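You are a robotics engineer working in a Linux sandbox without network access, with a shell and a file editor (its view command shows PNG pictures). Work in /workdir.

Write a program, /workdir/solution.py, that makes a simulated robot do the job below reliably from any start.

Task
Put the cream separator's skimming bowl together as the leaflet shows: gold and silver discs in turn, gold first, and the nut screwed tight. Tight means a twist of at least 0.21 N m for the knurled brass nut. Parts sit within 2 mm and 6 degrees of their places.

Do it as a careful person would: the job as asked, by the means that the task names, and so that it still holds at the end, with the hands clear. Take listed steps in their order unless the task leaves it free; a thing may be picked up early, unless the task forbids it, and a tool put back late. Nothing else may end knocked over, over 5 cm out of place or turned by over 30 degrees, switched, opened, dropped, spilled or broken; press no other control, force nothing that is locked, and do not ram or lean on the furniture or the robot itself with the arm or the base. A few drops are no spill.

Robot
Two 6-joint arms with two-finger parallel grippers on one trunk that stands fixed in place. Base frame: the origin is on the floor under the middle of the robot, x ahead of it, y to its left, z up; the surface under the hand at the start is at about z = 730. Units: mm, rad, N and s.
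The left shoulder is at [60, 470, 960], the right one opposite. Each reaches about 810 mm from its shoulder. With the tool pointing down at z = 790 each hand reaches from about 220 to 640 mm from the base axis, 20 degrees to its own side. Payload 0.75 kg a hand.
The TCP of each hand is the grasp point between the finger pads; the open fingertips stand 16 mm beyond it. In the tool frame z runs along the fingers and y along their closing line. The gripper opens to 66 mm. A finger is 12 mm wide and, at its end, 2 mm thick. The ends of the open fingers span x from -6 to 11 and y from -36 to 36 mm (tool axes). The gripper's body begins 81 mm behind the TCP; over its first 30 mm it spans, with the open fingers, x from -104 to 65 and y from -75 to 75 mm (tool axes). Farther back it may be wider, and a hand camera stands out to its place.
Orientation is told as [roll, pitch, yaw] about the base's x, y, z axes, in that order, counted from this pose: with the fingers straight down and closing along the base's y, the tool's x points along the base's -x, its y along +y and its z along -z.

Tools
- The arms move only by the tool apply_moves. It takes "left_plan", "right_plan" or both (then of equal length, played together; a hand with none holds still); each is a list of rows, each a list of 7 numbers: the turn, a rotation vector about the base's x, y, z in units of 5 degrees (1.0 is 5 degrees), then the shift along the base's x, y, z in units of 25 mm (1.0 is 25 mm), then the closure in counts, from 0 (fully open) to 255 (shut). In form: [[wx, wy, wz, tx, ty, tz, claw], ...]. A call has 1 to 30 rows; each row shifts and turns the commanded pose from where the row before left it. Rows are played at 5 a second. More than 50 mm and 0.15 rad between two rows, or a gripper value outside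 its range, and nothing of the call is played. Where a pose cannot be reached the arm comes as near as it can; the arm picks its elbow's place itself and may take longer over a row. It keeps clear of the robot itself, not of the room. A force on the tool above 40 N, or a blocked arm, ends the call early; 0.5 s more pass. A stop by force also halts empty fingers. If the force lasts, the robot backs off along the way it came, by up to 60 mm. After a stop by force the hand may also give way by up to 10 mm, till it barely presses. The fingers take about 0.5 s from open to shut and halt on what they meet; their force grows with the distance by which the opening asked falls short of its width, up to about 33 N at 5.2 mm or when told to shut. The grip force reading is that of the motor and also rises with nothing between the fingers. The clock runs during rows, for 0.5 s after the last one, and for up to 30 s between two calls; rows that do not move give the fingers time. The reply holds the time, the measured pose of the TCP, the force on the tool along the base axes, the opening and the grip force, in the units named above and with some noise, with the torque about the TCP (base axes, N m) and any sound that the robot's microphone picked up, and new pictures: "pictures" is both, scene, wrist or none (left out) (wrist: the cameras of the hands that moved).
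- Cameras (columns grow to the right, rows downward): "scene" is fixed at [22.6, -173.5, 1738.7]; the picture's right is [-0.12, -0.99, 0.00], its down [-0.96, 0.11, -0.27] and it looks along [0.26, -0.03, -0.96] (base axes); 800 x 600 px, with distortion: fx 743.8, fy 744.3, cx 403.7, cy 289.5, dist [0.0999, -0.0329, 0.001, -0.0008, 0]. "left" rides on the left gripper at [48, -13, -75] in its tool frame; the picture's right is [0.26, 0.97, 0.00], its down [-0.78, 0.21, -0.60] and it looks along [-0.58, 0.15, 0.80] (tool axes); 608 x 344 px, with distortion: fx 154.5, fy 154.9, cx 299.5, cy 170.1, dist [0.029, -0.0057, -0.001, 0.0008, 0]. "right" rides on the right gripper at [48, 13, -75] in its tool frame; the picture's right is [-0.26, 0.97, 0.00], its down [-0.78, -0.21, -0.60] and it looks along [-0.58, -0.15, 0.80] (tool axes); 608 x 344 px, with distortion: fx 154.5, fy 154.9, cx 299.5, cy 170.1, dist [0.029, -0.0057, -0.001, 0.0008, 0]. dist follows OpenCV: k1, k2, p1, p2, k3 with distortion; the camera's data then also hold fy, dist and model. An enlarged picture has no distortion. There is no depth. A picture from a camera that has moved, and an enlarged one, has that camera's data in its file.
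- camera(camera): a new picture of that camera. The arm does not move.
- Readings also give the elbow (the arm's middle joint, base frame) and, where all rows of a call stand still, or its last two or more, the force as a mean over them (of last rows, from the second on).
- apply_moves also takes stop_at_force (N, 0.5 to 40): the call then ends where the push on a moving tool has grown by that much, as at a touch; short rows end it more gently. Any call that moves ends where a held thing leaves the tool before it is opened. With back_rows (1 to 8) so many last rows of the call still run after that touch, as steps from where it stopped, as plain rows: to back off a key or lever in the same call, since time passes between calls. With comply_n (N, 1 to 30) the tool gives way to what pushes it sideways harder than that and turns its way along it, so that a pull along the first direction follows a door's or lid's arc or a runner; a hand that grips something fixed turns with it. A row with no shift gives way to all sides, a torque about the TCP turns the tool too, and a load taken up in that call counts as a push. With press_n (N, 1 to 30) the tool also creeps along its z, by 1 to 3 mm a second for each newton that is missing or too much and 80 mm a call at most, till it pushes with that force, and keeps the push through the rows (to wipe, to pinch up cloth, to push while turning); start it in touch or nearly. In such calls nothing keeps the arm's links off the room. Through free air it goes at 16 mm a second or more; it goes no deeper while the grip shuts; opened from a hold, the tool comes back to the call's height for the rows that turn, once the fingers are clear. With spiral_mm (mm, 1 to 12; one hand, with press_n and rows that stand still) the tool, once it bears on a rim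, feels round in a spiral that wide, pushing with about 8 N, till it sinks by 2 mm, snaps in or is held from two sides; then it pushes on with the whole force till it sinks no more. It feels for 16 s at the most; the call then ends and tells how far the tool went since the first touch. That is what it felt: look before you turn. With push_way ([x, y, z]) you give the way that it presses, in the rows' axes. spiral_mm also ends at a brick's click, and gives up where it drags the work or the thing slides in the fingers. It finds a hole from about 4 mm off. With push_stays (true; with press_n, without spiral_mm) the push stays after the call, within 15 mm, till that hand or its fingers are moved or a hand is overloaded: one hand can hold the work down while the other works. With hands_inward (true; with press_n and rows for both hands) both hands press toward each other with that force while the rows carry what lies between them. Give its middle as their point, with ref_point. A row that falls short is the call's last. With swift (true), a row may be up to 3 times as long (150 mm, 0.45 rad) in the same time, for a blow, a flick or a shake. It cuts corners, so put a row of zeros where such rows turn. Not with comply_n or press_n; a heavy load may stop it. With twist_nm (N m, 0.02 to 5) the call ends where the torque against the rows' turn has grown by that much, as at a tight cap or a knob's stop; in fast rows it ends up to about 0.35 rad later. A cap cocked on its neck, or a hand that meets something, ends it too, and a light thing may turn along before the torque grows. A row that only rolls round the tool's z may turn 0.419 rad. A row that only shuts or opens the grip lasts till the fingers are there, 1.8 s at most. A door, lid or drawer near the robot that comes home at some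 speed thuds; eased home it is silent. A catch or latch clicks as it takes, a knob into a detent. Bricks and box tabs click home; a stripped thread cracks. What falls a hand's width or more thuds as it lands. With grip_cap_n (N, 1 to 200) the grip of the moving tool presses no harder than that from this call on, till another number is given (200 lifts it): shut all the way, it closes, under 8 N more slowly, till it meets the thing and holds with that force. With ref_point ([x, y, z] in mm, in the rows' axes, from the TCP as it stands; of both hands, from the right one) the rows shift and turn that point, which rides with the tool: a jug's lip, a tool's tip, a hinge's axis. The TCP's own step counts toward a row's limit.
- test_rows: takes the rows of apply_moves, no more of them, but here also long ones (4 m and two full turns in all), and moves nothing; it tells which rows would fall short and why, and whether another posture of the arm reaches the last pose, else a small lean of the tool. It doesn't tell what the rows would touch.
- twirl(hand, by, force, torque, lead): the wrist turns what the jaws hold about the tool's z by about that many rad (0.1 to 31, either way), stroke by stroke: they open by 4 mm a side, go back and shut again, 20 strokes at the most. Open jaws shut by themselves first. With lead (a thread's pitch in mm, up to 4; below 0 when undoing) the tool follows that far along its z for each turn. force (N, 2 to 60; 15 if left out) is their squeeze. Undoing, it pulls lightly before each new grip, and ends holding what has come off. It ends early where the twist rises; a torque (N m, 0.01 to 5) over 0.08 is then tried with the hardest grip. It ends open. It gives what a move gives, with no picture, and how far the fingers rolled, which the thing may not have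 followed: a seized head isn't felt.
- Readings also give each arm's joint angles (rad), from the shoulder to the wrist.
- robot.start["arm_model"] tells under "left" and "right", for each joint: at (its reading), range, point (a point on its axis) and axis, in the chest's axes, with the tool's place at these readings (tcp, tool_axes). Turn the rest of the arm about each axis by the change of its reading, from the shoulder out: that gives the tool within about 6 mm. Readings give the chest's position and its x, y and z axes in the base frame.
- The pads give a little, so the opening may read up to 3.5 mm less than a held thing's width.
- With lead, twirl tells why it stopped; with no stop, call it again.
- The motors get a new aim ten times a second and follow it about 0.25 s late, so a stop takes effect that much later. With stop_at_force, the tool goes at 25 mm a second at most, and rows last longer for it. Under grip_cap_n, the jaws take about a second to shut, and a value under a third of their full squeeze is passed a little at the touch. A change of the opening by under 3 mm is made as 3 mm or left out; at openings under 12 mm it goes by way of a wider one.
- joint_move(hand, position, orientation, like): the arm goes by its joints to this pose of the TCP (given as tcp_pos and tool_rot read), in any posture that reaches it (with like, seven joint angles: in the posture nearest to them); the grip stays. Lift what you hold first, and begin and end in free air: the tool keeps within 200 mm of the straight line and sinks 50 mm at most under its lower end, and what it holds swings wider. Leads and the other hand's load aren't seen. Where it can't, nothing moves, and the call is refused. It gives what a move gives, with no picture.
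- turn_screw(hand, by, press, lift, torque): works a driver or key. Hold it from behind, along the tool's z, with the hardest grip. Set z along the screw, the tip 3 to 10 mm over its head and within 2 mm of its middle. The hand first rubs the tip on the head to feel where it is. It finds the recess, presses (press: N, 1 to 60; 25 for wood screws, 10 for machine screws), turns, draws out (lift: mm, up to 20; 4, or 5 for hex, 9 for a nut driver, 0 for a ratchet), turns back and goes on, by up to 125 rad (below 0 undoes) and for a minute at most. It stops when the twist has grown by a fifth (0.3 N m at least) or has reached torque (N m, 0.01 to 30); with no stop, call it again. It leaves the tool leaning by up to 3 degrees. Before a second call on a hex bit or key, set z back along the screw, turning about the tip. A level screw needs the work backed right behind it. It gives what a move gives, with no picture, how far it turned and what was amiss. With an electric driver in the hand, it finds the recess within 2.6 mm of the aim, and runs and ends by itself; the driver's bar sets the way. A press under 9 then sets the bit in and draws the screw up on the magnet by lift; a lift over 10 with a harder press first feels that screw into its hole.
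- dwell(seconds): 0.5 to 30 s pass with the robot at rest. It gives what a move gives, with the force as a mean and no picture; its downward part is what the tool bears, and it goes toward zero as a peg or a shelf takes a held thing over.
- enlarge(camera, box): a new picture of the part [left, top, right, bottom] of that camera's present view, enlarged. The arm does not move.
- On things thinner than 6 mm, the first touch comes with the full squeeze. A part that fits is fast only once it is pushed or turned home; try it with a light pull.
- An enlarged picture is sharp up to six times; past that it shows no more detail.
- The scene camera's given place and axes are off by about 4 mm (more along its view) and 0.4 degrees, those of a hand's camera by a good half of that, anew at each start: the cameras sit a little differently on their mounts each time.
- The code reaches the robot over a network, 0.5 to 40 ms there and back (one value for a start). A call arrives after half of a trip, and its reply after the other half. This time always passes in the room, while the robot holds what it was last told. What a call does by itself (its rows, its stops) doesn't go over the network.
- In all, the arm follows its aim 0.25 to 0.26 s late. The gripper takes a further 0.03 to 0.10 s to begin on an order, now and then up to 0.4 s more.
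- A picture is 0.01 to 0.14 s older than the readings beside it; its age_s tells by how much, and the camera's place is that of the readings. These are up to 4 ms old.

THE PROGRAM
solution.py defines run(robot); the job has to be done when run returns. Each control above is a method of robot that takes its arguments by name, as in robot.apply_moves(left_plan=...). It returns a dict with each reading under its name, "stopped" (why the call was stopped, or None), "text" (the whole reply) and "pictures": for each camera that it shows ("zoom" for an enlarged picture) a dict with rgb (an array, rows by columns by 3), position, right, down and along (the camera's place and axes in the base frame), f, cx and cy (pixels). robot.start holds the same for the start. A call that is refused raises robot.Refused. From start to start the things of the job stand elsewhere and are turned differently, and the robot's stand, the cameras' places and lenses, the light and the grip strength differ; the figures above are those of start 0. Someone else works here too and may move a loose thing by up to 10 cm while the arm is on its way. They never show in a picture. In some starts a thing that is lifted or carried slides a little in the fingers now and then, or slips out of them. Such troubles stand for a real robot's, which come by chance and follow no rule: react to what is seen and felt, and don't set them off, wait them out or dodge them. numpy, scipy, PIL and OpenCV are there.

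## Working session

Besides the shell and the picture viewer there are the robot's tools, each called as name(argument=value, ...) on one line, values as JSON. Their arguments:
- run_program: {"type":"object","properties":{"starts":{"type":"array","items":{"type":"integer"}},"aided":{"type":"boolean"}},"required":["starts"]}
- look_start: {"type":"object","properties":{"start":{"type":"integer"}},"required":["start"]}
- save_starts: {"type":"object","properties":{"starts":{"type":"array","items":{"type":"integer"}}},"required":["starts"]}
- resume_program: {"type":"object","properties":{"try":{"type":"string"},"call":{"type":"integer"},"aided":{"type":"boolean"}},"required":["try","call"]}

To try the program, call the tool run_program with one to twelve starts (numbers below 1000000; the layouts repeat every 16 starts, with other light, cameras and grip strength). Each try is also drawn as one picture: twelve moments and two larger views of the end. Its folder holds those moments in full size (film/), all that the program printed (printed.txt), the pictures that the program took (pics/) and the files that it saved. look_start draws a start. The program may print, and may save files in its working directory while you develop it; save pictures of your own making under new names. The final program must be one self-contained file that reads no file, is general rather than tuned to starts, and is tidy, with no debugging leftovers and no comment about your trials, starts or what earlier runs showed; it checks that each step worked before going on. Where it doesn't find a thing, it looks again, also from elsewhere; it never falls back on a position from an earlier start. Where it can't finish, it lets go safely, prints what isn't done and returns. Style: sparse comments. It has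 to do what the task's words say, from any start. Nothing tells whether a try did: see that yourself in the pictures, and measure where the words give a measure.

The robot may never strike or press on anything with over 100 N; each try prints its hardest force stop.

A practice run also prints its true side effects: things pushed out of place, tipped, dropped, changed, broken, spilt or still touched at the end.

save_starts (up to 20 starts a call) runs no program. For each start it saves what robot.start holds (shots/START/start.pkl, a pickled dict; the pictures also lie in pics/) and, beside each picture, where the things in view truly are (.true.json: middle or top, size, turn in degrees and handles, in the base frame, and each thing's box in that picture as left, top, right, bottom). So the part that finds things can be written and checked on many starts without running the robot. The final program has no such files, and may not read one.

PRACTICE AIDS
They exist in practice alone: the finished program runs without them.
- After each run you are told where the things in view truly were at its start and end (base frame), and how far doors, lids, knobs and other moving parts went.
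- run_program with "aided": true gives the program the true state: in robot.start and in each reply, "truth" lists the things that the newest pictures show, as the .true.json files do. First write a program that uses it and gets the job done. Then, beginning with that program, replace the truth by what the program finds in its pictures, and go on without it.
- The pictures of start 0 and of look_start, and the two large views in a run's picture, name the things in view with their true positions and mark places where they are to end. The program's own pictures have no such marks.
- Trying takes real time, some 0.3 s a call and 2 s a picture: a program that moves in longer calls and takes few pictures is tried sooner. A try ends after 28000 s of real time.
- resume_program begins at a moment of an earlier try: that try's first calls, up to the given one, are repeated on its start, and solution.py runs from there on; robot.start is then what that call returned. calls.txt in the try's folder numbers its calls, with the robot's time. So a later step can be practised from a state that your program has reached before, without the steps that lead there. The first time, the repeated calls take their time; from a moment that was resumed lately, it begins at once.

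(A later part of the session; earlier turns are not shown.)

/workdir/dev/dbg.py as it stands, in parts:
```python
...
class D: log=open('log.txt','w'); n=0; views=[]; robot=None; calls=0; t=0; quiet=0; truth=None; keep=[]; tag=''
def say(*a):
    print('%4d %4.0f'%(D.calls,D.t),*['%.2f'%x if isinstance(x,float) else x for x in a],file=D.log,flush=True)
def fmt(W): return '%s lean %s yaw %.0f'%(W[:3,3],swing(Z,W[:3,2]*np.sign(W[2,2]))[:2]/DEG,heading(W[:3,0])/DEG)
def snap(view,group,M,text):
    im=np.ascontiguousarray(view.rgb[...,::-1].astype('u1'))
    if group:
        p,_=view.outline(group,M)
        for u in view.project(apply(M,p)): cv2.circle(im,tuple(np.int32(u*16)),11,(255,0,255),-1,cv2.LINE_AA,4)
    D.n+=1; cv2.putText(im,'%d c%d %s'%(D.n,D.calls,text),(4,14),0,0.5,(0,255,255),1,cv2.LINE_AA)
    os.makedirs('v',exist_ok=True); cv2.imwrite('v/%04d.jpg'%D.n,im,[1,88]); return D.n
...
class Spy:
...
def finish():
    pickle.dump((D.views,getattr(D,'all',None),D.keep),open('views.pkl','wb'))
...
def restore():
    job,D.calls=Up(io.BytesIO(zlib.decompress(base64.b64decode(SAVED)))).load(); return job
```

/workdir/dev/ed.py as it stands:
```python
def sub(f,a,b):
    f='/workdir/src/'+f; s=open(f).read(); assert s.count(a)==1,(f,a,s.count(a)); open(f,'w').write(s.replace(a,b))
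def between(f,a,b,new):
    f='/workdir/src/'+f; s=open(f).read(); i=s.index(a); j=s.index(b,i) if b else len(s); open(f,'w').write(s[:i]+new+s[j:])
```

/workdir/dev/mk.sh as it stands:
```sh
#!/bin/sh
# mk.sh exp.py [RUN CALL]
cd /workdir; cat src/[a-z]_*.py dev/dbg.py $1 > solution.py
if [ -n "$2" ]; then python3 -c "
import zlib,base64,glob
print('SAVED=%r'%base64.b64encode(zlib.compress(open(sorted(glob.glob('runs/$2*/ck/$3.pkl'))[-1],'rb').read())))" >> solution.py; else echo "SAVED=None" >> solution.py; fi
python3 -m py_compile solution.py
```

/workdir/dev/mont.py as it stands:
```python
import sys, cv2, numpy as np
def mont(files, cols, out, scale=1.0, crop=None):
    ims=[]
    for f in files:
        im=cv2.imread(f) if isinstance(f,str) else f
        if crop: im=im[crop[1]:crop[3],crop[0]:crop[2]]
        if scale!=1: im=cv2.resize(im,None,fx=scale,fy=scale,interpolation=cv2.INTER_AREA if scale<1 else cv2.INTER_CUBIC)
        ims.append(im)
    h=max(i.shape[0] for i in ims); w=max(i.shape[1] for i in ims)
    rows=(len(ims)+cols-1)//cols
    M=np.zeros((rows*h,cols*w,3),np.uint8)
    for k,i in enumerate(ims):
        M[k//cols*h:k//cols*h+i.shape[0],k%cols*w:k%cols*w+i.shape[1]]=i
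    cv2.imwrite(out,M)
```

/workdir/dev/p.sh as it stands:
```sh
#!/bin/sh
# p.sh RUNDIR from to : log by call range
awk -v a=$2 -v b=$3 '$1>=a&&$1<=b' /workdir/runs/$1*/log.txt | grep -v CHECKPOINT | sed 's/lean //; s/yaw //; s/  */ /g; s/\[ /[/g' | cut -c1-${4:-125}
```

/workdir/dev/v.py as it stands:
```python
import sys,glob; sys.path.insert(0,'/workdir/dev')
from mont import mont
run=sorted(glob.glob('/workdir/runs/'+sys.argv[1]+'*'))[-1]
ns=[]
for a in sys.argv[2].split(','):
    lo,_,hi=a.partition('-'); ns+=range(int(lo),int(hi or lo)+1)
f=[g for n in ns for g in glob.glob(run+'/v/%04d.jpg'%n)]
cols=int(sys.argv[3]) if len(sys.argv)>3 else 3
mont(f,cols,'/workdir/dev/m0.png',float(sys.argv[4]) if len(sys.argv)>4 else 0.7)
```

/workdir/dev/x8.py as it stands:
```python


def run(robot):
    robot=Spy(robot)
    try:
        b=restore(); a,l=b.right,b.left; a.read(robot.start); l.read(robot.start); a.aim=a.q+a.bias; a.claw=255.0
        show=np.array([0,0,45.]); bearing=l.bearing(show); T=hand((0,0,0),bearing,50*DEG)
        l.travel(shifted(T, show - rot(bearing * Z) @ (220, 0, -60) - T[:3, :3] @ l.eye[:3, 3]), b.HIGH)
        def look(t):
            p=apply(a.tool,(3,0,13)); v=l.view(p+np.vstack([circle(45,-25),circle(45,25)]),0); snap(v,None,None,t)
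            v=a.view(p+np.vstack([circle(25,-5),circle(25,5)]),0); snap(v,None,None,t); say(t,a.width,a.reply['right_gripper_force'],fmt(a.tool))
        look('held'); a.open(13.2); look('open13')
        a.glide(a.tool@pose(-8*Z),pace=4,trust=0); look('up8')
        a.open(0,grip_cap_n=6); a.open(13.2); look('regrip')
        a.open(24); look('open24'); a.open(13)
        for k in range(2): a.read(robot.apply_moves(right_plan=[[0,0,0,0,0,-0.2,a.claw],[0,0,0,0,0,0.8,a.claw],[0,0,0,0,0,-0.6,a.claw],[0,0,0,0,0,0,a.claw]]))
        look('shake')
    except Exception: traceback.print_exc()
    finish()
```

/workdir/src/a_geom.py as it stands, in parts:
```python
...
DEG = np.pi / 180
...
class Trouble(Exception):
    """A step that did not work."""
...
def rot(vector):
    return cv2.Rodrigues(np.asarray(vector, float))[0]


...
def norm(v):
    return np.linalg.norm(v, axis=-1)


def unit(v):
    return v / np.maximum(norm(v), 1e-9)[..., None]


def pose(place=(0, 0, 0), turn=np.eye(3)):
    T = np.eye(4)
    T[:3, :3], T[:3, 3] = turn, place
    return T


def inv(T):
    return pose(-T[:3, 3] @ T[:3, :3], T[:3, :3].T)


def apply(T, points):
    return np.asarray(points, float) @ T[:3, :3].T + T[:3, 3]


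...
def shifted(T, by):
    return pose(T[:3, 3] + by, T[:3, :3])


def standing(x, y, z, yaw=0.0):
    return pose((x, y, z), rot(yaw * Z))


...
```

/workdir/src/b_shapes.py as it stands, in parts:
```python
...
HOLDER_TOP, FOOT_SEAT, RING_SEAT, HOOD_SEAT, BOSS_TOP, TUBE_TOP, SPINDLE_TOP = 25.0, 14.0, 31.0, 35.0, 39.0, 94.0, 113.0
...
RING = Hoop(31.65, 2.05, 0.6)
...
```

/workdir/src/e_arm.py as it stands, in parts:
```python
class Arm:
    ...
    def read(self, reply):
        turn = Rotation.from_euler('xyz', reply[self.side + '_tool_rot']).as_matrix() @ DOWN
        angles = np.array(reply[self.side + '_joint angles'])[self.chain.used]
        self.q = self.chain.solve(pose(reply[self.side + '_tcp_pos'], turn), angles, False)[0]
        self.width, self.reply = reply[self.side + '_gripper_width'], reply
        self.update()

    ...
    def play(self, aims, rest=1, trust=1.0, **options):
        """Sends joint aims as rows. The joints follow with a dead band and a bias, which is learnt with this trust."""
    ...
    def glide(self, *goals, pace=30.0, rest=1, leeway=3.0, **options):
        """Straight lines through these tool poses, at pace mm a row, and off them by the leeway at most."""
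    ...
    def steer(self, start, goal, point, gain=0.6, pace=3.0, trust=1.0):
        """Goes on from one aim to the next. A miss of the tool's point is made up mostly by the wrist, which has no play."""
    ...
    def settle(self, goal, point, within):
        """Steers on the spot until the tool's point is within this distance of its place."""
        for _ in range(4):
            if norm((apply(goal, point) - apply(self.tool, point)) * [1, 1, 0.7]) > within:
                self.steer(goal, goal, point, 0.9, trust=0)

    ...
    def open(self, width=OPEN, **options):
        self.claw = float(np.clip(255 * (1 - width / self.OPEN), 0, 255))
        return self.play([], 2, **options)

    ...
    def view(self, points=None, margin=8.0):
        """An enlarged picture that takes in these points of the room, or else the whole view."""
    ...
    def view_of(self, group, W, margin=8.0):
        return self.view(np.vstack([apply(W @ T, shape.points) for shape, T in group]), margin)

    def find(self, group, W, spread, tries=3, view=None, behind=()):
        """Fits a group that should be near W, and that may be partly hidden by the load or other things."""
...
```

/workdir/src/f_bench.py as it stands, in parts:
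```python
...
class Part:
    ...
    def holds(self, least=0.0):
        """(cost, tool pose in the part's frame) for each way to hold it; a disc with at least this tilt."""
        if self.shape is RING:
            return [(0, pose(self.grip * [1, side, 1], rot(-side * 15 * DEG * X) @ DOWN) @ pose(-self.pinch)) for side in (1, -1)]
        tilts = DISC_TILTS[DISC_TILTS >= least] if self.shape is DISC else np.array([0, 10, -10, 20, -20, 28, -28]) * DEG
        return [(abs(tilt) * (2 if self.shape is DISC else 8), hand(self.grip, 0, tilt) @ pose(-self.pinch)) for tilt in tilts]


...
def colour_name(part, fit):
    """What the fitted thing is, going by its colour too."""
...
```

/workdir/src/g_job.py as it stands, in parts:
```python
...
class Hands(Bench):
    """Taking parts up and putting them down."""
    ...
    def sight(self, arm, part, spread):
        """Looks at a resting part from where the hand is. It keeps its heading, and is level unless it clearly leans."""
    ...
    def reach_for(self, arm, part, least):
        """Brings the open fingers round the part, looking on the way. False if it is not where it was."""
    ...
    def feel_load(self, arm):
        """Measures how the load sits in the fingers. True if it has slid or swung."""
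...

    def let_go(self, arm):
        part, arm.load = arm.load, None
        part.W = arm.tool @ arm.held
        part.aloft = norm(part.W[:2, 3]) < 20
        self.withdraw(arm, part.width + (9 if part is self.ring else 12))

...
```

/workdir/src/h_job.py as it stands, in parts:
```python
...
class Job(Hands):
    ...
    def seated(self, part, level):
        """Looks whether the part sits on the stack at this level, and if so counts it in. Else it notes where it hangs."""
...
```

resume_program(try="030_start30", call=105)

```text
start 30: the program ran to its end; ended at 209 s after 1 calls; force stops 0; side effects: sb foot is still touched; sb seal is still touched; picture: runs/031_start30/film.png
truly, at the start (base frame, mm): bowl foot with spindle middle [494.0, -324.0, 787.0], turned -67.0 degrees; red sealing ring middle [385.0, -338.0, 744.0], turned -88.0 degrees; feed tube middle [526.0, -190.0, 757.0], turned -157.0 degrees; gold cone disc middle [416.0, 25.0, 760.0], turned -81.0 degrees; silver cone disc middle [344.0, -74.0, 760.0], turned -81.0 degrees; gold cone disc middle [317.0, 98.0, 760.0], turned -81.0 degrees; silver cone disc middle [502.0, 39.0, 760.0], turned -81.0 degrees; gold cone disc middle [430.0, -60.0, 760.0], turned -81.0 degrees; silver cone disc middle [403.0, 111.0, 760.0], turned -81.0 degrees; gold cone disc middle [516.0, -47.0, 760.0], turned -81.0 degrees; silver cone disc middle [330.0, 12.0, 760.0], turned -81.0 degrees; gold cone disc middle [489.0, 125.0, 760.0], turned -81.0 degrees; white top cone middle [296.0, -353.0, 743.0], turned -12.0 degrees; bowl hood middle [325.0, -456.0, 763.0], turned -60.0 degrees; knurled brass nut middle [527.0, -514.0, 737.0], turned -119.0 degrees; pegged seal rest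 middle [385.0, -338.0, 739.0], turned -88.0 degrees
truly, at the end (base frame, mm): bowl foot with spindle middle [455.0, -210.0, 793.0], turned -91.0 degrees; red sealing ring middle [455.0, -210.0, 773.0], turned -138.0 degrees; feed tube middle [526.0, -190.0, 757.0], turned -157.0 degrees; gold cone disc middle [416.0, 25.0, 760.0], turned -81.0 degrees; silver cone disc middle [344.0, -74.0, 760.0], turned -81.0 degrees; gold cone disc middle [317.0, 98.0, 760.0], turned -81.0 degrees; silver cone disc middle [502.0, 39.0, 760.0], turned -81.0 degrees; gold cone disc middle [430.0, -60.0, 760.0], turned -81.0 degrees; silver cone disc middle [403.0, 111.0, 760.0], turned -81.0 degrees; gold cone disc middle [516.0, -47.0, 760.0], turned -81.0 degrees; silver cone disc middle [330.0, 12.0, 760.0], turned -81.0 degrees; gold cone disc middle [489.0, 125.0, 760.0], turned -81.0 degrees; white top cone middle [296.0, -353.0, 743.0], turned -12.0 degrees; bowl hood middle [325.0, -456.0, 763.0], turned -60.0 degrees; knurled brass nut middle [527.0, -514.0, 737.0], turned -119.0 degrees; pegged draining board middle [416.0, 25.0, 750.0], turned -81.0 degrees
Traceback (most recent call last):
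  File "solution.py", line 1561, in run
    l.travel(shifted(T, show - rot(bearing * Z) @ (220, 0, -60) - T[:3, :3] @ l.eye[:3, 3]), b.HIGH)
    ~~~~~~~~^^^^^^^^^^^^^^^^^^^^^^^^^^^^^^^^^^^^^^^^^^^^^^^^^^^^^^^^^^^^^^^^^^^^^^^^^^^^^^^^^^^^^^^^
  File "solution.py", line 591, in travel
    return self.glide(up, up, halfway, over, over, goal, rest=2, leeway=60)
           ~~~~~~~~~~^^^^^^^^^^^^^^^^^^^^^^^^^^^^^^^^^^^^^^^^^^^^^^^^^^^^^^
  File "solution.py", line 583, in glide
    return self.play(aims, rest, **options)
           ~~~~~~~~~^^^^^^^^^^^^^^^^^^^^^^^
  File "solution.py", line 566, in play
    raise Trouble('the %s arm %s' % (self.side, 'is stopped (%s)' % stopped if stopped else 'does not follow'))
<run_path>.Trouble: the left arm does not follow
```

```bash
cd /workdir && cat runs/031_start30/log.txt | cut -c1-420; tail -3 runs/031_start30/calls.txt
```

```text
  82  210 NOTE astray [1.04, 0.81, 1.42, 0.2, 0.06, -0.24] [1.03, 0.79, 1.43, 0.46, 0.08, -0.5] [-71.8 127.6  84.5] lean [-42.9 -23.2] yaw 119
104 202.5 s apply_moves
105 203.7 s apply_moves
106 209.5 s apply_moves
```

```bash
cd /workdir && sed -i 's/bearing,50\*DEG)/bearing,36*DEG)/; s/(220, 0, -60)/(200, 0, -75)/' dev/x8.py && dev/mk.sh dev/x8.py 030_start30 81
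```

```text
(no output)
```

resume_program(try="030_start30", call=105)

```text
start 30: the program ran to its end; ended at 219 s after 21 calls; force stops 0; side effects: sb foot is still touched; sb seal is still touched; picture: runs/032_start30/film.png
truly, at the start (base frame, mm): bowl foot with spindle middle [494.0, -324.0, 787.0], turned -67.0 degrees; red sealing ring middle [385.0, -338.0, 744.0], turned -88.0 degrees; feed tube middle [526.0, -190.0, 757.0], turned -157.0 degrees; gold cone disc middle [416.0, 25.0, 760.0], turned -81.0 degrees; silver cone disc middle [344.0, -74.0, 760.0], turned -81.0 degrees; gold cone disc middle [317.0, 98.0, 760.0], turned -81.0 degrees; silver cone disc middle [502.0, 39.0, 760.0], turned -81.0 degrees; gold cone disc middle [430.0, -60.0, 760.0], turned -81.0 degrees; silver cone disc middle [403.0, 111.0, 760.0], turned -81.0 degrees; gold cone disc middle [516.0, -47.0, 760.0], turned -81.0 degrees; silver cone disc middle [330.0, 12.0, 760.0], turned -81.0 degrees; gold cone disc middle [489.0, 125.0, 760.0], turned -81.0 degrees; white top cone middle [296.0, -353.0, 743.0], turned -12.0 degrees; bowl hood middle [325.0, -456.0, 763.0], turned -60.0 degrees; knurled brass nut middle [527.0, -514.0, 737.0], turned -119.0 degrees; pegged seal rest middle [385.0, -338.0, 739.0], turned -88.0 degrees
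truly, at the end (base frame, mm): bowl foot with spindle middle [455.0, -210.0, 793.0], turned -90.0 degrees; red sealing ring middle [459.0, -218.0, 776.0], turned -139.0 degrees; feed tube middle [526.0, -190.0, 757.0], turned -157.0 degrees; gold cone disc middle [416.0, 25.0, 760.0], turned -81.0 degrees; silver cone disc middle [344.0, -74.0, 760.0], turned -81.0 degrees; gold cone disc middle [317.0, 98.0, 760.0], turned -81.0 degrees; silver cone disc middle [502.0, 39.0, 760.0], turned -81.0 degrees; gold cone disc middle [430.0, -60.0, 760.0], turned -81.0 degrees; silver cone disc middle [403.0, 111.0, 760.0], turned -81.0 degrees; gold cone disc middle [516.0, -47.0, 760.0], turned -81.0 degrees; silver cone disc middle [330.0, 12.0, 760.0], turned -81.0 degrees; gold cone disc middle [489.0, 125.0, 760.0], turned -81.0 degrees; bowl hood middle [325.0, -456.0, 763.0], turned -60.0 degrees; knurled brass nut middle [527.0, -514.0, 737.0], turned -119.0 degrees; square socket rest middle [488.0, -325.0, 740.0], turned -68.0 degrees; pegged seal rest middle [385.0, -338.0, 739.0], turned -88.0 degrees
```

```bash
cd /workdir && cat runs/032_start30/log.txt | cut -c1-150; python3 dev/v.py 032_start30 1-12 4 0.55
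```

```text
  82  209   TEXT apply_moves ['left hand out of reach, approached as far as the arm can: row 23 (row 23: the arm would meet the other arm; short by 7.
  84  209 held 3.40 13.40 [-14.9  31.3  55.5] lean [-11.1  -5.8] yaw -150
  85  210   TEXT apply_moves ['the right forearm leant on something, up to 6 N']
  87  210 open13 13.50 0.00 [-15.8  30.9  54.2] lean [-11.3  -5.8] yaw -150
  88  211   TEXT apply_moves ['right hand out of reach, approached as far as the arm can: row 1 (row 1: the arm would meet the other arm; short by 6.0
  90  211 up8 13.50 0.10 [-15.8  30.8  54.1] lean [-11.2  -5.8] yaw -150
  94  214 regrip 13.80 1.00 [-13.9  28.2  54.2] lean [-11.5  -5.7] yaw -150
  97  215 open24 23.70 0.00 [-14.1  28.1  53.9] lean [-11.5  -5.7] yaw -150
  99  218   TEXT apply_moves ['right hand out of reach, approached as far as the arm can: row 2 (row 2: the arm would meet the other arm; short by 16.
 100  219   TEXT apply_moves ['right hand out of reach, approached as far as the arm can: row 2 (row 2: the arm would meet the other arm; short by 14.
 102  219 shake 14.30 1.00 [-13.   27.1  53.7] lean [-11.7  -5.9] yaw -150
```

View /workdir/dev/m0.png

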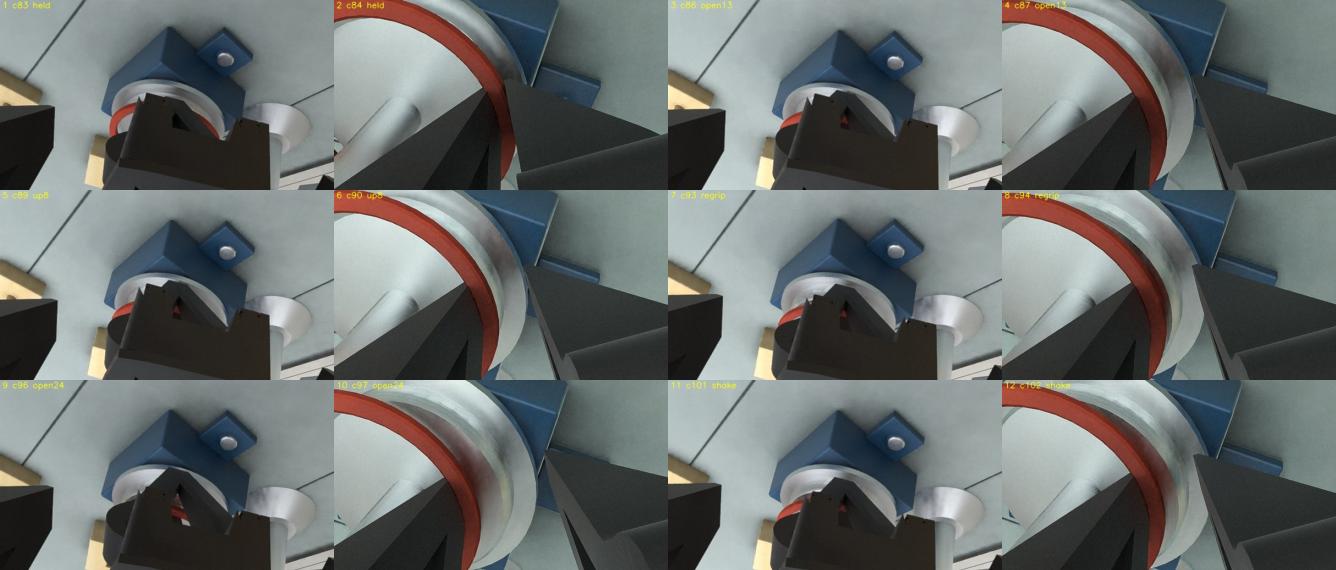

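```bash
cd /workdir && cat > dev/x9.py <<'E'


def run(robot):
    robot=Spy(robot)
    try:
        b=restore(); a=b.right; part=b.ring
        b.reach_for(a,part,0); G=inv(part.W)@a.tool
        cost,G=min(part.holds(),key=lambda h:norm(h[1][:3,3]-G[:3,3])); W0=part.W
        a.glide(a.tool@pose(-12*Z),pace=6)
        D.quiet=1
        for off in OFFS:
            for m in METHODS:
                part.W=pose(part.W[:3,3],W0[:3,:3]@rot(off*DEG*Z))
                near,nearer=G@pose(-11*Z),G@pose(-4*Z)
                a.claw=255*(1-16/66); a.glide(part.W@near,pace=4,rest=2)
                if not b.sight(a,part,2): say('lost'); snap(a.view(),None,None,'lost'); return
                a.steer(part.W@near,part.W@nearer,part.pinch,1); a.steer(part.W@nearer,part.W@G,part.pinch)
                if m=='A': a.open(0,grip_cap_n=12)
                elif m=='D': a.open(0,grip_cap_n=6); a.play([],3)
                else: a.open(m,grip_cap_n=200); a.play([],2)
                w,f=a.width,a.reply['right_gripper_force']; held=inv(a.tool)@part.W
                a.glide(shifted(a.tool,7*Z),pace=2,rest=8,trust=0); w2=a.width
                a.open(13.2); side=np.sign(held[1,3])
                v=a.view_of(part.group,part.W,14)
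                f1=a.find(part.group,part.W,[1.5,1.5,1,.02,.02,.01],3,v); f2=a.find(part.group,a.tool@pose((0,side*4.8,0))@held,[1,1,1.2,.05,.03,.01],3,v)
                stuck=f2.match>f1.match and f2.W[2,3]>part.W[2,3]+3
                say('TRIAL',off,m,w,f,w2,'STUCK' if stuck else 'free',f1.match,f2.match,f2.W[2,3]-part.W[2,3])
                if stuck:
                    snap(v,part.group,f2.M,'stuck'); a.glide(shifted(a.tool,-7*Z),pace=3,trust=0); a.open(34); a.glide(a.tool@pose(-12*Z),pace=4,trust=0)
                    snap(a.view_of(part.group,part.W,25),None,None,'after')
                    if not b.sight(a,part,6): say('lost after strip'); return
                    say('  stripped',fmt(part.W))
    except Exception: traceback.print_exc()
    finish()
OFFS=[0,3,-3,6,-6,9,-9,1.5,-1.5,4.5,-4.5,0]; METHODS=['A',2.0,'D',2.8]
E
dev/mk.sh dev/x9.py 030_start30 81
```

```text
(no output)
```

resume_program(try="030_start30", call=81)

```text
start 30: the program ran to its end; ended at 198 s after 22 calls; force stops 0; side effects: sb seal is still touched; picture: runs/033_start30/film.png
truly, at the start (base frame, mm): bowl foot with spindle middle [494.0, -324.0, 787.0], turned -67.0 degrees; red sealing ring middle [385.0, -338.0, 744.0], turned -88.0 degrees; feed tube middle [526.0, -190.0, 757.0], turned -157.0 degrees; gold cone disc middle [416.0, 25.0, 760.0], turned -81.0 degrees; silver cone disc middle [344.0, -74.0, 760.0], turned -81.0 degrees; gold cone disc middle [317.0, 98.0, 760.0], turned -81.0 degrees; silver cone disc middle [502.0, 39.0, 760.0], turned -81.0 degrees; gold cone disc middle [430.0, -60.0, 760.0], turned -81.0 degrees; silver cone disc middle [403.0, 111.0, 760.0], turned -81.0 degrees; gold cone disc middle [516.0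, -47.0, 760.0], turned -81.0 degrees; silver cone disc middle [330.0, 12.0, 760.0], turned -81.0 degrees; gold cone disc middle [489.0, 125.0, 760.0], turned -81.0 degrees; white top cone middle [296.0, -353.0, 743.0], turned -12.0 degrees; bowl hood middle [325.0, -456.0, 763.0], turned -60.0 degrees; knurled brass nut middle [527.0, -514.0, 737.0], turned -119.0 degrees; pegged seal rest middle [385.0, -338.0, 739.0], turned -88.0 degrees
truly, at the end (base frame, mm): bowl foot with spindle middle [455.0, -210.0, 793.0], turned -91.0 degrees; red sealing ring middle [400.0, -332.0, 766.0], turned -86.0 degrees; feed tube middle [526.0, -190.0, 757.0], turned -157.0 degrees; gold cone disc middle [416.0, 25.0, 760.0], turned -81.0 degrees; silver cone disc middle [344.0, -74.0, 760.0], turned -81.0 degrees; gold cone disc middle [317.0, 98.0, 760.0], turned -81.0 degrees; silver cone disc middle [502.0, 39.0, 760.0], turned -81.0 degrees; gold cone disc middle [430.0, -60.0, 760.0], turned -81.0 degrees; silver cone disc middle [403.0, 111.0, 760.0], turned -81.0 degrees; gold cone disc middle [516.0, -47.0, 760.0], turned -81.0 degrees; silver cone disc middle [330.0, 12.0, 760.0], turned -81.0 degrees; gold cone disc middle [489.0, 125.0, 760.0], turned -81.0 degrees; white top cone middle [296.0, -353.0, 743.0], turned -12.0 degrees; bowl hood middle [325.0, -456.0, 763.0], turned -60.0 degrees; knurled brass nut middle [527.0, -514.0, 737.0], turned -119.0 degrees; pegged seal rest middle [384.0, -338.0, 739.0], turned -88.0 degrees
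```

```bash
cd /workdir && grep -v "  v[0-9]" runs/033_start30/log.txt | cut -c11-100 | sed 's/TRIAL //; s/0 / /g' | awk '{printf "%s | ", $0; if(NR%2==0)print ""}'
```

```text
AT ring [ 0.6 -0.9 -1.3] |  A 3.4 13.8 3.4 STUCK 0.11 0.37 9.92 | 
lost after strip | 
```

```bash
cd /workdir && ls runs/033_start30/v; python3 dev/v.py 033_start30 1-6 3 0.7
```

```text
0001.jpg
0002.jpg
0003.jpg
0004.jpg
0005.jpg
```

View /workdir/dev/m0.png

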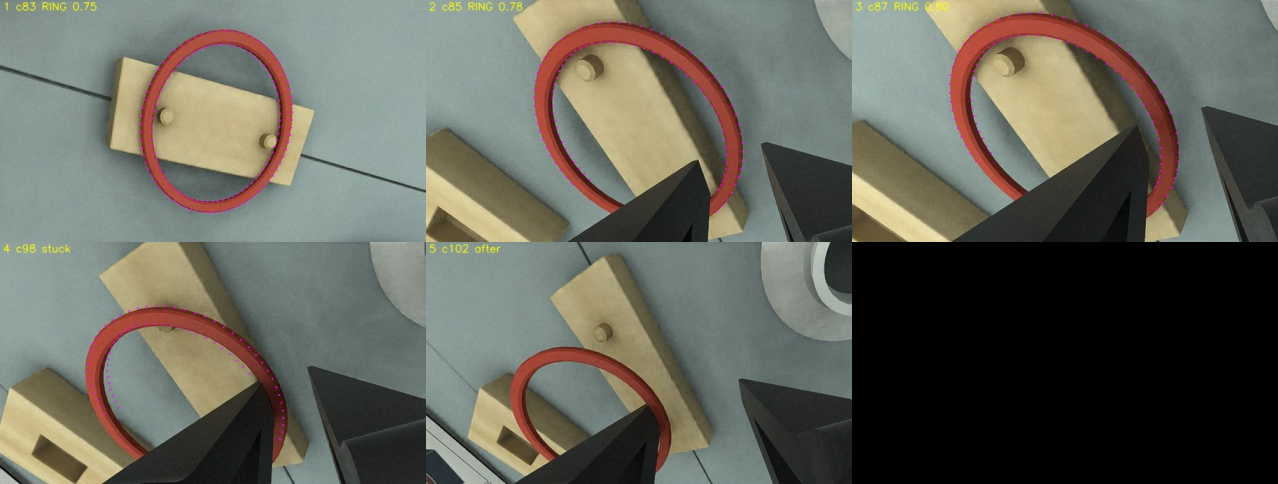

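```bash
cd /workdir && python3 - <<'E'
s=open('dev/x9.py').read()
a=s.index("                if stuck:"); b=s.index("    except Exception")
s=s[:a]+"""                if stuck:
                    a.settle(part.W@G,part.pinch,1); a.steer(part.W@G,shifted(part.W@G,-2*Z),part.pinch); a.open(46); a.open(36); a.glide(a.tool@pose(-12*Z),pace=4,trust=0)
                    snap(a.view_of(part.group,part.W,25),None,None,'after')
                    if not b.sight(a,part,8): say('lost after strip'); return
                    say('  stripped',fmt(part.W))
"""+s[b:]
s=s.replace("METHODS=['A',2.0,'D',2.8]","METHODS=[2.8,2.0,'D','A']").replace("OFFS=[0,3,-3,6,-6,9,-9,1.5,-1.5,4.5,-4.5,0]","OFFS=[0,0,2,-2,4,-4,6,-6]")
open('dev/x9.py','w').write(s)
E
dev/mk.sh dev/x9.py 030_start30 81
```

```text
(no output)
```

resume_program(try="030_start30", call=81)

```text
start 30: the program ran to its end; ended at 415 s after 202 calls; force stops 0; side effects: none; picture: runs/034_start30/film.png
truly, at the start (base frame, mm): bowl foot with spindle middle [494.0, -324.0, 787.0], turned -67.0 degrees; red sealing ring middle [385.0, -338.0, 744.0], turned -88.0 degrees; feed tube middle [526.0, -190.0, 757.0], turned -157.0 degrees; gold cone disc middle [416.0, 25.0, 760.0], turned -81.0 degrees; silver cone disc middle [344.0, -74.0, 760.0], turned -81.0 degrees; gold cone disc middle [317.0, 98.0, 760.0], turned -81.0 degrees; silver cone disc middle [502.0, 39.0, 760.0], turned -81.0 degrees; gold cone disc middle [430.0, -60.0, 760.0], turned -81.0 degrees; silver cone disc middle [403.0, 111.0, 760.0], turned -81.0 degrees; gold cone disc middle [516.0, -47.0, 760.0], turned -81.0 degrees; silver cone disc middle [330.0, 12.0, 760.0], turned -81.0 degrees; gold cone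 disc middle [489.0, 125.0, 760.0], turned -81.0 degrees; white top cone middle [296.0, -353.0, 743.0], turned -12.0 degrees; bowl hood middle [325.0, -456.0, 763.0], turned -60.0 degrees; knurled brass nut middle [527.0, -514.0, 737.0], turned -119.0 degrees; pegged seal rest middle [385.0, -338.0, 739.0], turned -88.0 degrees
truly, at the end (base frame, mm): bowl foot with spindle middle [455.0, -210.0, 793.0], turned -91.0 degrees; red sealing ring middle [419.0, -308.0, 749.0], turned -48.0 degrees; feed tube middle [526.0, -190.0, 757.0], turned -157.0 degrees; gold cone disc middle [416.0, 25.0, 760.0], turned -81.0 degrees; silver cone disc middle [344.0, -74.0, 760.0], turned -81.0 degrees; gold cone disc middle [317.0, 98.0, 760.0], turned -81.0 degrees; silver cone disc middle [502.0, 39.0, 760.0], turned -81.0 degrees; gold cone disc middle [430.0, -60.0, 760.0], turned -81.0 degrees; silver cone disc middle [403.0, 111.0, 760.0], turned -81.0 degrees; gold cone disc middle [516.0, -47.0, 760.0], turned -81.0 degrees; silver cone disc middle [330.0, 12.0, 760.0], turned -81.0 degrees; gold cone disc middle [489.0, 125.0, 760.0], turned -81.0 degrees; white top cone middle [296.0, -353.0, 743.0], turned -12.0 degrees; bowl hood middle [325.0, -456.0, 763.0], turned -60.0 degrees; knurled brass nut middle [527.0, -514.0, 737.0], turned -119.0 degrees; pegged seal rest middle [409.0, -308.0, 739.0], turned -63.0 degrees
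```

```bash
cd /workdir && grep -v "  v[0-9]" runs/034_start30/log.txt | cut -c11-100 | sed 's/TRIAL //; s/0 / /g' | awk '{printf "%s | ", $0; if(NR%2==0)print ""}'
```

```text
AT ring [ 0.4 -1.1 -0.7] |  2.8 3.1 32.1 3.1 free 0.75 0.16 8.79 | 
 2.0 4.2 12.8 4.2 free 0.4 0.2 9.36 |  D 3.6 7.8 3.6 free 0.74 0.14 8.59 | 
 A 4.4 13.7 4.4 free 0.34 0.31 8.52 |  2.8 4.4 8.1 4.4 free 0.74 0.18 8.18 | 
 2.0 4.7 14.0 4.7 free 0.72 0.24 7.39 |  D 4.9 8.3 4.9 free 0.75 0.13 8.35 | 
 A 4.4 14.1 4.4 free 0.73 0.22 6.88 | 2 2.8 4.7 10.8 4.7 free 0.78 0.14 7.90 | 
2 2.0 4.7 13.3 4.7 free 0.75 0.23 6.03 | 2 D 4.7 7.6 4.7 free 0.75 0.12 8.77 | 
2 A 3.1 13.8 3.1 STUCK 0.26 0.34 8.06 |   stripped [ -45. -106.   12.] lean [-0. -0.] yaw 83 | 
-2 2.8 4.7 10.9 4.7 free 0.75 0.22 7.48 | -2 2.0 4.4 14.0 4.7 free 0.74 0.35 4.88 | 
-2 D 4.4 8.2 4.4 free 0.31 0.2 7.30 | -2 A 4.2 14.2 4.2 free 0.77 0.13 7.41 | 
4 2.8 4.7 11.1 4.7 free 0.77 0.22 6.51 | 4 2.0 4.4 13.8 4.4 free 0.78 0.16 7.74 | 
4 D 4.2 7.8 4.2 free 0.79 0.17 7.55 | 4 A 3.4 13.3 3.4 STUCK 0.15 0.74 8.16 | 
lost after strip | 
```

```bash
cd /workdir
cat > dev/x9.py <<'E'


def run(robot):
    robot=Spy(robot)
    try:
        b=restore(); a=b.right; part=b.ring
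        b.reach_for(a,part,0); G=inv(part.W)@a.tool
        cost,G0=min(part.holds(),key=lambda h:norm(h[1][:3,3]-G[:3,3])); W0=part.W
        a.glide(a.tool@pose(-12*Z),pace=6)
        D.quiet=1
        for off in OFFS:
            for deep in DEEP:
                G=G0@pose(deep*Z); part.W=pose(part.W[:3,3],W0[:3,:3]@rot(off*DEG*Z))
                near,nearer=G0@pose(-11*Z),G@pose(-4*Z)
                a.claw=255*(1-16/66); a.glide(part.W@near,pace=4,rest=2)
                if not b.sight(a,part,2) and not b.sight(a,part,6): say('lost'); snap(a.view(),None,None,'lost'); return
                a.steer(part.W@near,part.W@nearer,part.pinch,1); a.steer(part.W@nearer,part.W@G,part.pinch)
                a.open(0,grip_cap_n=12)
                w,f=a.width,a.reply['right_gripper_force']; held=inv(a.tool)@part.W; T=a.tool
                a.open(13.2); side=np.sign(held[1,3])
                v=a.view_of(part.group,part.W,14)
                f1=a.find(part.group,part.W,[1.2,1.2,1,.02,.02,.01],3,v); f2=a.find(part.group,a.tool@pose((0,side*4.8,0))@held,[1,1,1.2,.05,.03,.01],3,v)
                f=max(f1,f2,key=lambda f:f.match); c=apply(inv(a.tool)@f.W,part.grip*[1,-side*np.sign((inv(a.tool)@f.W)[1,1]),1])
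                stuck=c[1]*side>3.2
                say('T %.0f d%.0f w%.1f z%.1f y%.1f m%.1f'%(off,deep,w,c[2],c[1]*side,f.match),'STUCK' if stuck else '')
                if stuck:
                    a.steer(T,T@pose(6*Z),part.pinch,0,2); a.open(18); a.glide(T@pose(-12*Z),pace=4,trust=0)
                    snap(a.view_of(part.group,part.W,25),None,None,'after')
    except Exception: traceback.print_exc()
    finish()
OFFS=[0,2,4,6,8,10,7,5,3,1,-1,-3,-5,-7,-9,-10,-8,-6,-4,-2]; DEEP=[3,0,3]
E
dev/mk.sh dev/x9.py 030_start30 81
```

```text
(no output)
```

resume_program(try="030_start30", call=81)

```text
start 30: the program ran to its end; ended at 339 s after 152 calls; force stops 0; side effects: sb seal is still touched; picture: runs/035_start30/film.png
truly, at the start (base frame, mm): bowl foot with spindle middle [494.0, -324.0, 787.0], turned -67.0 degrees; red sealing ring middle [385.0, -338.0, 744.0], turned -88.0 degrees; feed tube middle [526.0, -190.0, 757.0], turned -157.0 degrees; gold cone disc middle [416.0, 25.0, 760.0], turned -81.0 degrees; silver cone disc middle [344.0, -74.0, 760.0], turned -81.0 degrees; gold cone disc middle [317.0, 98.0, 760.0], turned -81.0 degrees; silver cone disc middle [502.0, 39.0, 760.0], turned -81.0 degrees; gold cone disc middle [430.0, -60.0, 760.0], turned -81.0 degrees; silver cone disc middle [403.0, 111.0, 760.0], turned -81.0 degrees; gold cone disc middle [516.0, -47.0, 760.0], turned -81.0 degrees; silver cone disc middle [330.0, 12.0, 760.0], turned -81.0 degrees; gold cone disc middle [489.0, 125.0, 760.0], turned -81.0 degrees; white top cone middle [296.0, -353.0, 743.0], turned -12.0 degrees; bowl hood middle [325.0, -456.0, 763.0], turned -60.0 degrees; knurled brass nut middle [527.0, -514.0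, 737.0], turned -119.0 degrees; pegged seal rest middle [385.0, -338.0, 739.0], turned -88.0 degrees
truly, at the end (base frame, mm): bowl foot with spindle middle [455.0, -210.0, 793.0], turned -91.0 degrees; red sealing ring middle [403.0, -333.0, 763.0], turned -78.0 degrees; feed tube middle [526.0, -190.0, 757.0], turned -157.0 degrees; gold cone disc middle [416.0, 25.0, 760.0], turned -81.0 degrees; silver cone disc middle [344.0, -74.0, 760.0], turned -81.0 degrees; gold cone disc middle [317.0, 98.0, 760.0], turned -81.0 degrees; silver cone disc middle [502.0, 39.0, 760.0], turned -81.0 degrees; gold cone disc middle [430.0, -60.0, 760.0], turned -81.0 degrees; silver cone disc middle [403.0, 111.0, 760.0], turned -81.0 degrees; gold cone disc middle [516.0, -47.0, 760.0], turned -81.0 degrees; silver cone disc middle [330.0, 12.0, 760.0], turned -81.0 degrees; gold cone disc middle [489.0, 125.0, 760.0], turned -81.0 degrees; white top cone middle [296.0, -353.0, 743.0], turned -12.0 degrees; bowl hood middle [325.0, -456.0, 763.0], turned -60.0 degrees; knurled brass nut middle [527.0, -514.0, 737.0], turned -119.0 degrees; pegged seal rest middle [392.0, -332.0, 739.0], turned -88.0 degrees
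```

```bash
cd /workdir && grep -v "  v[0-9]" runs/035_start30/log.txt | cut -c11-100 | sed 's/^T //' | awk '{printf "%s| ", $0; if(NR%3==1)print ""}'
```

```text
AT ring [-0.4 -1.2 -0.7]| 
0 d3 w3.6 z11.1 y-0.3 m0.7 | 0 d0 w3.4 z15.7 y5.1 m0.7 STUCK| 0 d3 w3.6 z10.2 y1.1 m0.7 | 
2 d3 w4.2 z10.8 y-0.3 m0.8 | 2 d0 w3.6 z16.1 y0.4 m0.7 | 2 d3 w3.6 z11.8 y0.6 m0.8 | 
4 d3 w3.4 z13.4 y5.3 m0.7 STUCK| 4 d0 w3.9 z14.5 y0.1 m0.8 | 4 d3 w4.4 z11.8 y-0.3 m0.7 | 
6 d3 w3.4 z11.8 y0.1 m0.8 | 6 d0 w3.4 z15.6 y0.1 m0.8 | 6 d3 w3.4 z14.1 y5.3 m0.7 STUCK| 
8 d3 w3.4 z12.1 y4.9 m0.6 STUCK| 8 d0 w3.9 z15.2 y-0.2 m0.7 | 8 d3 w4.4 z12.6 y-1.3 m0.8 | 
10 d3 w3.4 z12.5 y4.7 m0.8 STUCK| 10 d0 w3.1 z14.4 y-0.3 m0.3 | lost| 
```

```bash
cd /workdir && python3 - <<'E'
s=open('dev/x9.py').read()
s=s.replace("G=G0@pose(deep*Z);","G=G0@pose(part.pinch,rot(deep*DEG*Y))@pose(-part.pinch);").replace("near,nearer=G0@pose(-11*Z)","near,nearer=G@pose(-11*Z)")
s=s.replace("DEEP=[3,0,3]","DEEP=[22,22]")
s=s.replace("        D.quiet=1\n","        D.quiet=1; a.glide(part.W@G0@pose(part.pinch,rot(DEEP[0]*DEG*Y))@pose(-part.pinch)@pose(-25*Z),rest=2); b.sight(a,part,4)\n")
open('dev/x9.py','w').write(s)
E
dev/mk.sh dev/x9.py 030_start30 81
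```

```text
(no output)
```

resume_program(try="030_start30", call=81)

```text
start 30: the program ran to its end; ended at 227 s after 52 calls; force stops 0; side effects: none; picture: runs/036_start30/film.png
truly, at the start (base frame, mm): bowl foot with spindle middle [494.0, -324.0, 787.0], turned -67.0 degrees; red sealing ring middle [385.0, -338.0, 744.0], turned -88.0 degrees; feed tube middle [526.0, -190.0, 757.0], turned -157.0 degrees; gold cone disc middle [416.0, 25.0, 760.0], turned -81.0 degrees; silver cone disc middle [344.0, -74.0, 760.0], turned -81.0 degrees; gold cone disc middle [317.0, 98.0, 760.0], turned -81.0 degrees; silver cone disc middle [502.0, 39.0, 760.0], turned -81.0 degrees; gold cone disc middle [430.0, -60.0, 760.0], turned -81.0 degrees; silver cone disc middle [403.0, 111.0, 760.0], turned -81.0 degrees; gold cone disc middle [516.0, -47.0, 760.0], turned -81.0 degrees; silver cone disc middle [330.0, 12.0, 760.0], turned -81.0 degrees; gold cone disc middle [489.0, 125.0, 760.0], turned -81.0 degrees; white top cone middle [296.0, -353.0, 743.0], turned -12.0 degrees; bowl hood middle [325.0, -456.0, 763.0], turned -60.0 degrees; knurled brass nut middle [527.0, -514.0, 737.0], turned -119.0 degrees; pegged seal rest middle [385.0, -338.0, 739.0], turned -88.0 degrees
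truly, at the end (base frame, mm): bowl foot with spindle middle [455.0, -210.0, 793.0], turned -91.0 degrees; red sealing ring middle [397.0, -317.0, 744.0], turned -36.0 degrees; feed tube middle [526.0, -190.0, 757.0], turned -157.0 degrees; gold cone disc middle [416.0, 25.0, 760.0], turned -81.0 degrees; silver cone disc middle [344.0, -74.0, 760.0], turned -81.0 degrees; gold cone disc middle [317.0, 98.0, 760.0], turned -81.0 degrees; silver cone disc middle [502.0, 39.0, 760.0], turned -81.0 degrees; gold cone disc middle [430.0, -60.0, 760.0], turned -81.0 degrees; silver cone disc middle [403.0, 111.0, 760.0], turned -81.0 degrees; gold cone disc middle [516.0, -47.0, 760.0], turned -81.0 degrees; silver cone disc middle [330.0, 12.0, 760.0], turned -81.0 degrees; gold cone disc middle [489.0, 125.0, 760.0], turned -81.0 degrees; white top cone middle [296.0, -353.0, 743.0], turned -12.0 degrees; bowl hood middle [325.0, -456.0, 763.0], turned -60.0 degrees; knurled brass nut middle [527.0, -514.0, 737.0], turned -119.0 degrees; pegged seal rest middle [407.0, -304.0, 739.0], turned -33.0 degrees
```

```bash
cd /workdir && grep -v "  v[0-9]" runs/036_start30/log.txt | cut -c11-100 | sed 's/^T //; s/ d22//' | awk '{printf "%s| ", $0; if(NR%4==1)print ""}'
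```

```text
AT ring [-0.1  1.4 -1. ]| 
0 w4.2 z12.5 y0.1 m0.8 | 0 w3.1 z18.0 y-2.3 m0.2 | 2 w3.4 z15.0 y0.3 m0.8 | 2 w3.9 z12.2 y0.9 m0.8 | 
4 w3.4 z17.2 y2.9 m0.1 | lost| 
```

```bash
cd /workdir && python3 - <<'E'
import sys,glob; sys.path.insert(0,'dev')
from mont import mont
F=sorted(glob.glob('runs/036_start30/pics/*_zoom.png'),key=lambda f:int(f.split('/')[-1].split('_')[0])); print(len(F))
mont(F[-12:],4,'dev/m0.png',0.5)
E
```

```text
19
```

View /workdir/dev/m0.png

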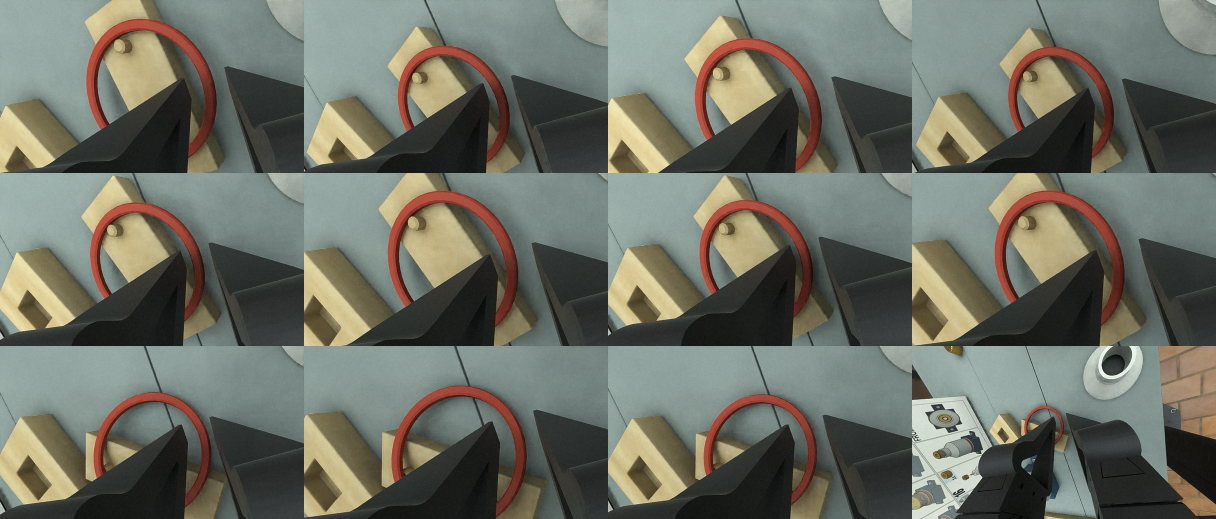

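```bash
cd /workdir
python3 - <<'E'
import sys; sys.path.insert(0,'dev')
from ed import *
sub('g_job.py','''    def let_go(self, arm):
        part, arm.load = arm.load, None
        part.W = arm.tool @ arm.held
        part.aloft = norm(part.W[:2, 3]) < 20
''','''    def shed_ring(self, arm):
        """The rubber ring may cling to the inner finger. It is then twisted off against the boss, or pressed off on its rest."""
        ring, start = self.ring, arm.tool
        inward = np.sign(arm.held[1, 3]) * 4.5 * Y
        grip, held = apply(start, ring.pinch), shifted(arm.held, inward)
        along = np.cross(Z, unit(grip - ring.W[:3, 3]))
        arm.open(ring.width + 9)
        for twist in np.array([12, -16, 20, 0]) * DEG:
            fit = arm.find(ring.group, arm.tool @ held, [1, 1, 1.5, 0.05, 0.05, 0.01], 4)
            say('CLING', fit.match, fmt(fit.W), fmt(arm.tool @ held))
            if fit.match < 0.45 or colour_name(ring, fit) is None or ring.aloft and fit.W[2, 3] < RING_SEAT + 6:
                return
            if not twist:
                raise Trouble('the ring clings to a finger')
            say('NOTE', 'the ring clings')
            if ring.aloft:
                turns = [rot(turn * Z) @ rot(-8 * DEG * along) for turn in (0, twist, -twist)]
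                way = [pose(grip, turn) @ pose(-grip) @ start @ pose(-inward) for turn in turns]
                way = [start @ pose(-inward), *way, way[0] @ pose(inward)]
            else:
                way = [start @ pose(6 * Z)]
            for before, after in zip([start] + way, way + [start]):
                arm.steer(before, after, ring.pinch, 0.6, 1.5, trust=0)
                say('  way', fmt(arm.tool @ held), arm.reply[arm.side + '_contact_force']); snap(arm.view_of(ring.group, ring.W, 10), None, None, 'way')

    def let_go(self, arm):
        part, arm.load = arm.load, None
        part.W = arm.tool @ arm.held
        part.aloft = norm(part.W[:2, 3]) < 20
        if part is self.ring:
            self.shed_ring(arm)
''')
E
cat > dev/x8.py <<'E'


def run(robot):
    robot=Spy(robot)
    try:
        b=restore(); a=b.right; a.read(robot.start); a.aim=a.q+a.bias; a.claw=255.0
        a.load=b.ring; b.ring.W=None; a.held=inv(a.tool)@standing(0,0,41); b.feel_load(a); say(fmt(a.held),fmt(a.tool@a.held))
        b.let_go(a); say(b.seated(b.ring,RING_SEAT))
    except Exception: traceback.print_exc()
    finish()
E
dev/mk.sh dev/x8.py 030_start30 81
```

```text
(no output)
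```

resume_program(try="030_start30", call=105)

```text
start 30: the program ran to its end; ended at 218 s after 21 calls; force stops 0; side effects: none; picture: runs/037_start30/film.png
truly, at the start (base frame, mm): bowl foot with spindle middle [494.0, -324.0, 787.0], turned -67.0 degrees; red sealing ring middle [385.0, -338.0, 744.0], turned -88.0 degrees; feed tube middle [526.0, -190.0, 757.0], turned -157.0 degrees; gold cone disc middle [416.0, 25.0, 760.0], turned -81.0 degrees; silver cone disc middle [344.0, -74.0, 760.0], turned -81.0 degrees; gold cone disc middle [317.0, 98.0, 760.0], turned -81.0 degrees; silver cone disc middle [502.0, 39.0, 760.0], turned -81.0 degrees; gold cone disc middle [430.0, -60.0, 760.0], turned -81.0 degrees; silver cone disc middle [403.0, 111.0, 760.0], turned -81.0 degrees; gold cone disc middle [516.0, -47.0, 760.0], turned -81.0 degrees; silver cone disc middle [330.0, 12.0, 760.0], turned -81.0 degrees; gold cone disc middle [489.0, 125.0, 760.0], turned -81.0 degrees; white top cone middle [296.0, -353.0, 743.0], turned -12.0 degrees; bowl hood middle [325.0, -456.0, 763.0], turned -60.0 degrees; knurled brass nut middle [527.0, -514.0, 737.0], turned -119.0 degrees; pegged seal rest middle [385.0, -338.0, 739.0], turned -88.0 degrees
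truly, at the end (base frame, mm): bowl foot with spindle middle [455.0, -210.0, 793.0], turned -90.0 degrees; red sealing ring middle [456.0, -210.0, 763.0], turned -137.0 degrees; feed tube middle [526.0, -190.0, 757.0], turned -157.0 degrees; gold cone disc middle [416.0, 25.0, 760.0], turned -81.0 degrees; silver cone disc middle [344.0, -74.0, 760.0], turned -81.0 degrees; gold cone disc middle [317.0, 98.0, 760.0], turned -81.0 degrees; silver cone disc middle [502.0, 39.0, 760.0], turned -81.0 degrees; gold cone disc middle [430.0, -60.0, 760.0], turned -81.0 degrees; silver cone disc middle [403.0, 111.0, 760.0], turned -81.0 degrees; gold cone disc middle [516.0, -47.0, 760.0], turned -81.0 degrees; silver cone disc middle [330.0, 12.0, 760.0], turned -81.0 degrees; gold cone disc middle [489.0, 125.0, 760.0], turned -81.0 degrees; white top cone middle [296.0, -353.0, 743.0], turned -12.0 degrees; bowl hood middle [325.0, -456.0, 763.0], turned -60.0 degrees; knurled brass nut middle [527.0, -514.0, 737.0], turned -119.0 degrees; square socket rest middle [488.0, -325.0, 740.0], turned -68.0 degrees
```

```bash
cd /workdir && dev/p.sh 037 0 999 120 | grep -v " v[0-9]" | head -20; python3 dev/v.py 037 2-9 4 0.5
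```

```text
 82 204 [2.7 -30.5 21.7] [-12.5 -0.2] -150 [-0. 0.1 41. ] lean [-0.2 0.3] yaw -0
 84 205 CLING 0.78 [2.2 -5.4 41.7] [-0.8 0.1] -0 [2.4 -5. 41.3] lean [-0.5 0.2] yaw -0
 84 205 NOTE the ring clings
 85 207 way [0.5 -3.7 40.8] [-0.5 0.3] -0 [-0.5, -1.8, 2.3]
 87 208 way [0.8 -2.1 36.6] [6.6 4.2] -1 [0.4, -1.2, 9.2]
 89 209 way [5.9 2.7 36.4] [6.2 5.4] 11 [0.3, 0.5, 9.1]
 91 211 way [-11.9 -0.2 33.2] [8. 3.7] -12 [-1.3, -1.5, 0.4]
 93 212 way [-2.2 1.1 32.3] [6.9 4.7] -0 [0.6, 3.4, 4.4]
 95 214 way [3.1 -6.2 45. ] [-0.1 -0.4] -0 [-2.4, -1.7, 1.4]
 97 214 CLING 0.12 [2.8 -5.9 44.3] [0. -1.1] -0 [3.1 -6.2 45. ] lean [-0.1 -0.4] yaw -0
 102 218 SEATED ring 31.00 0.89 [0.4 -0.1 30.5] [0.3 0.2] 0
 102 218 True
```

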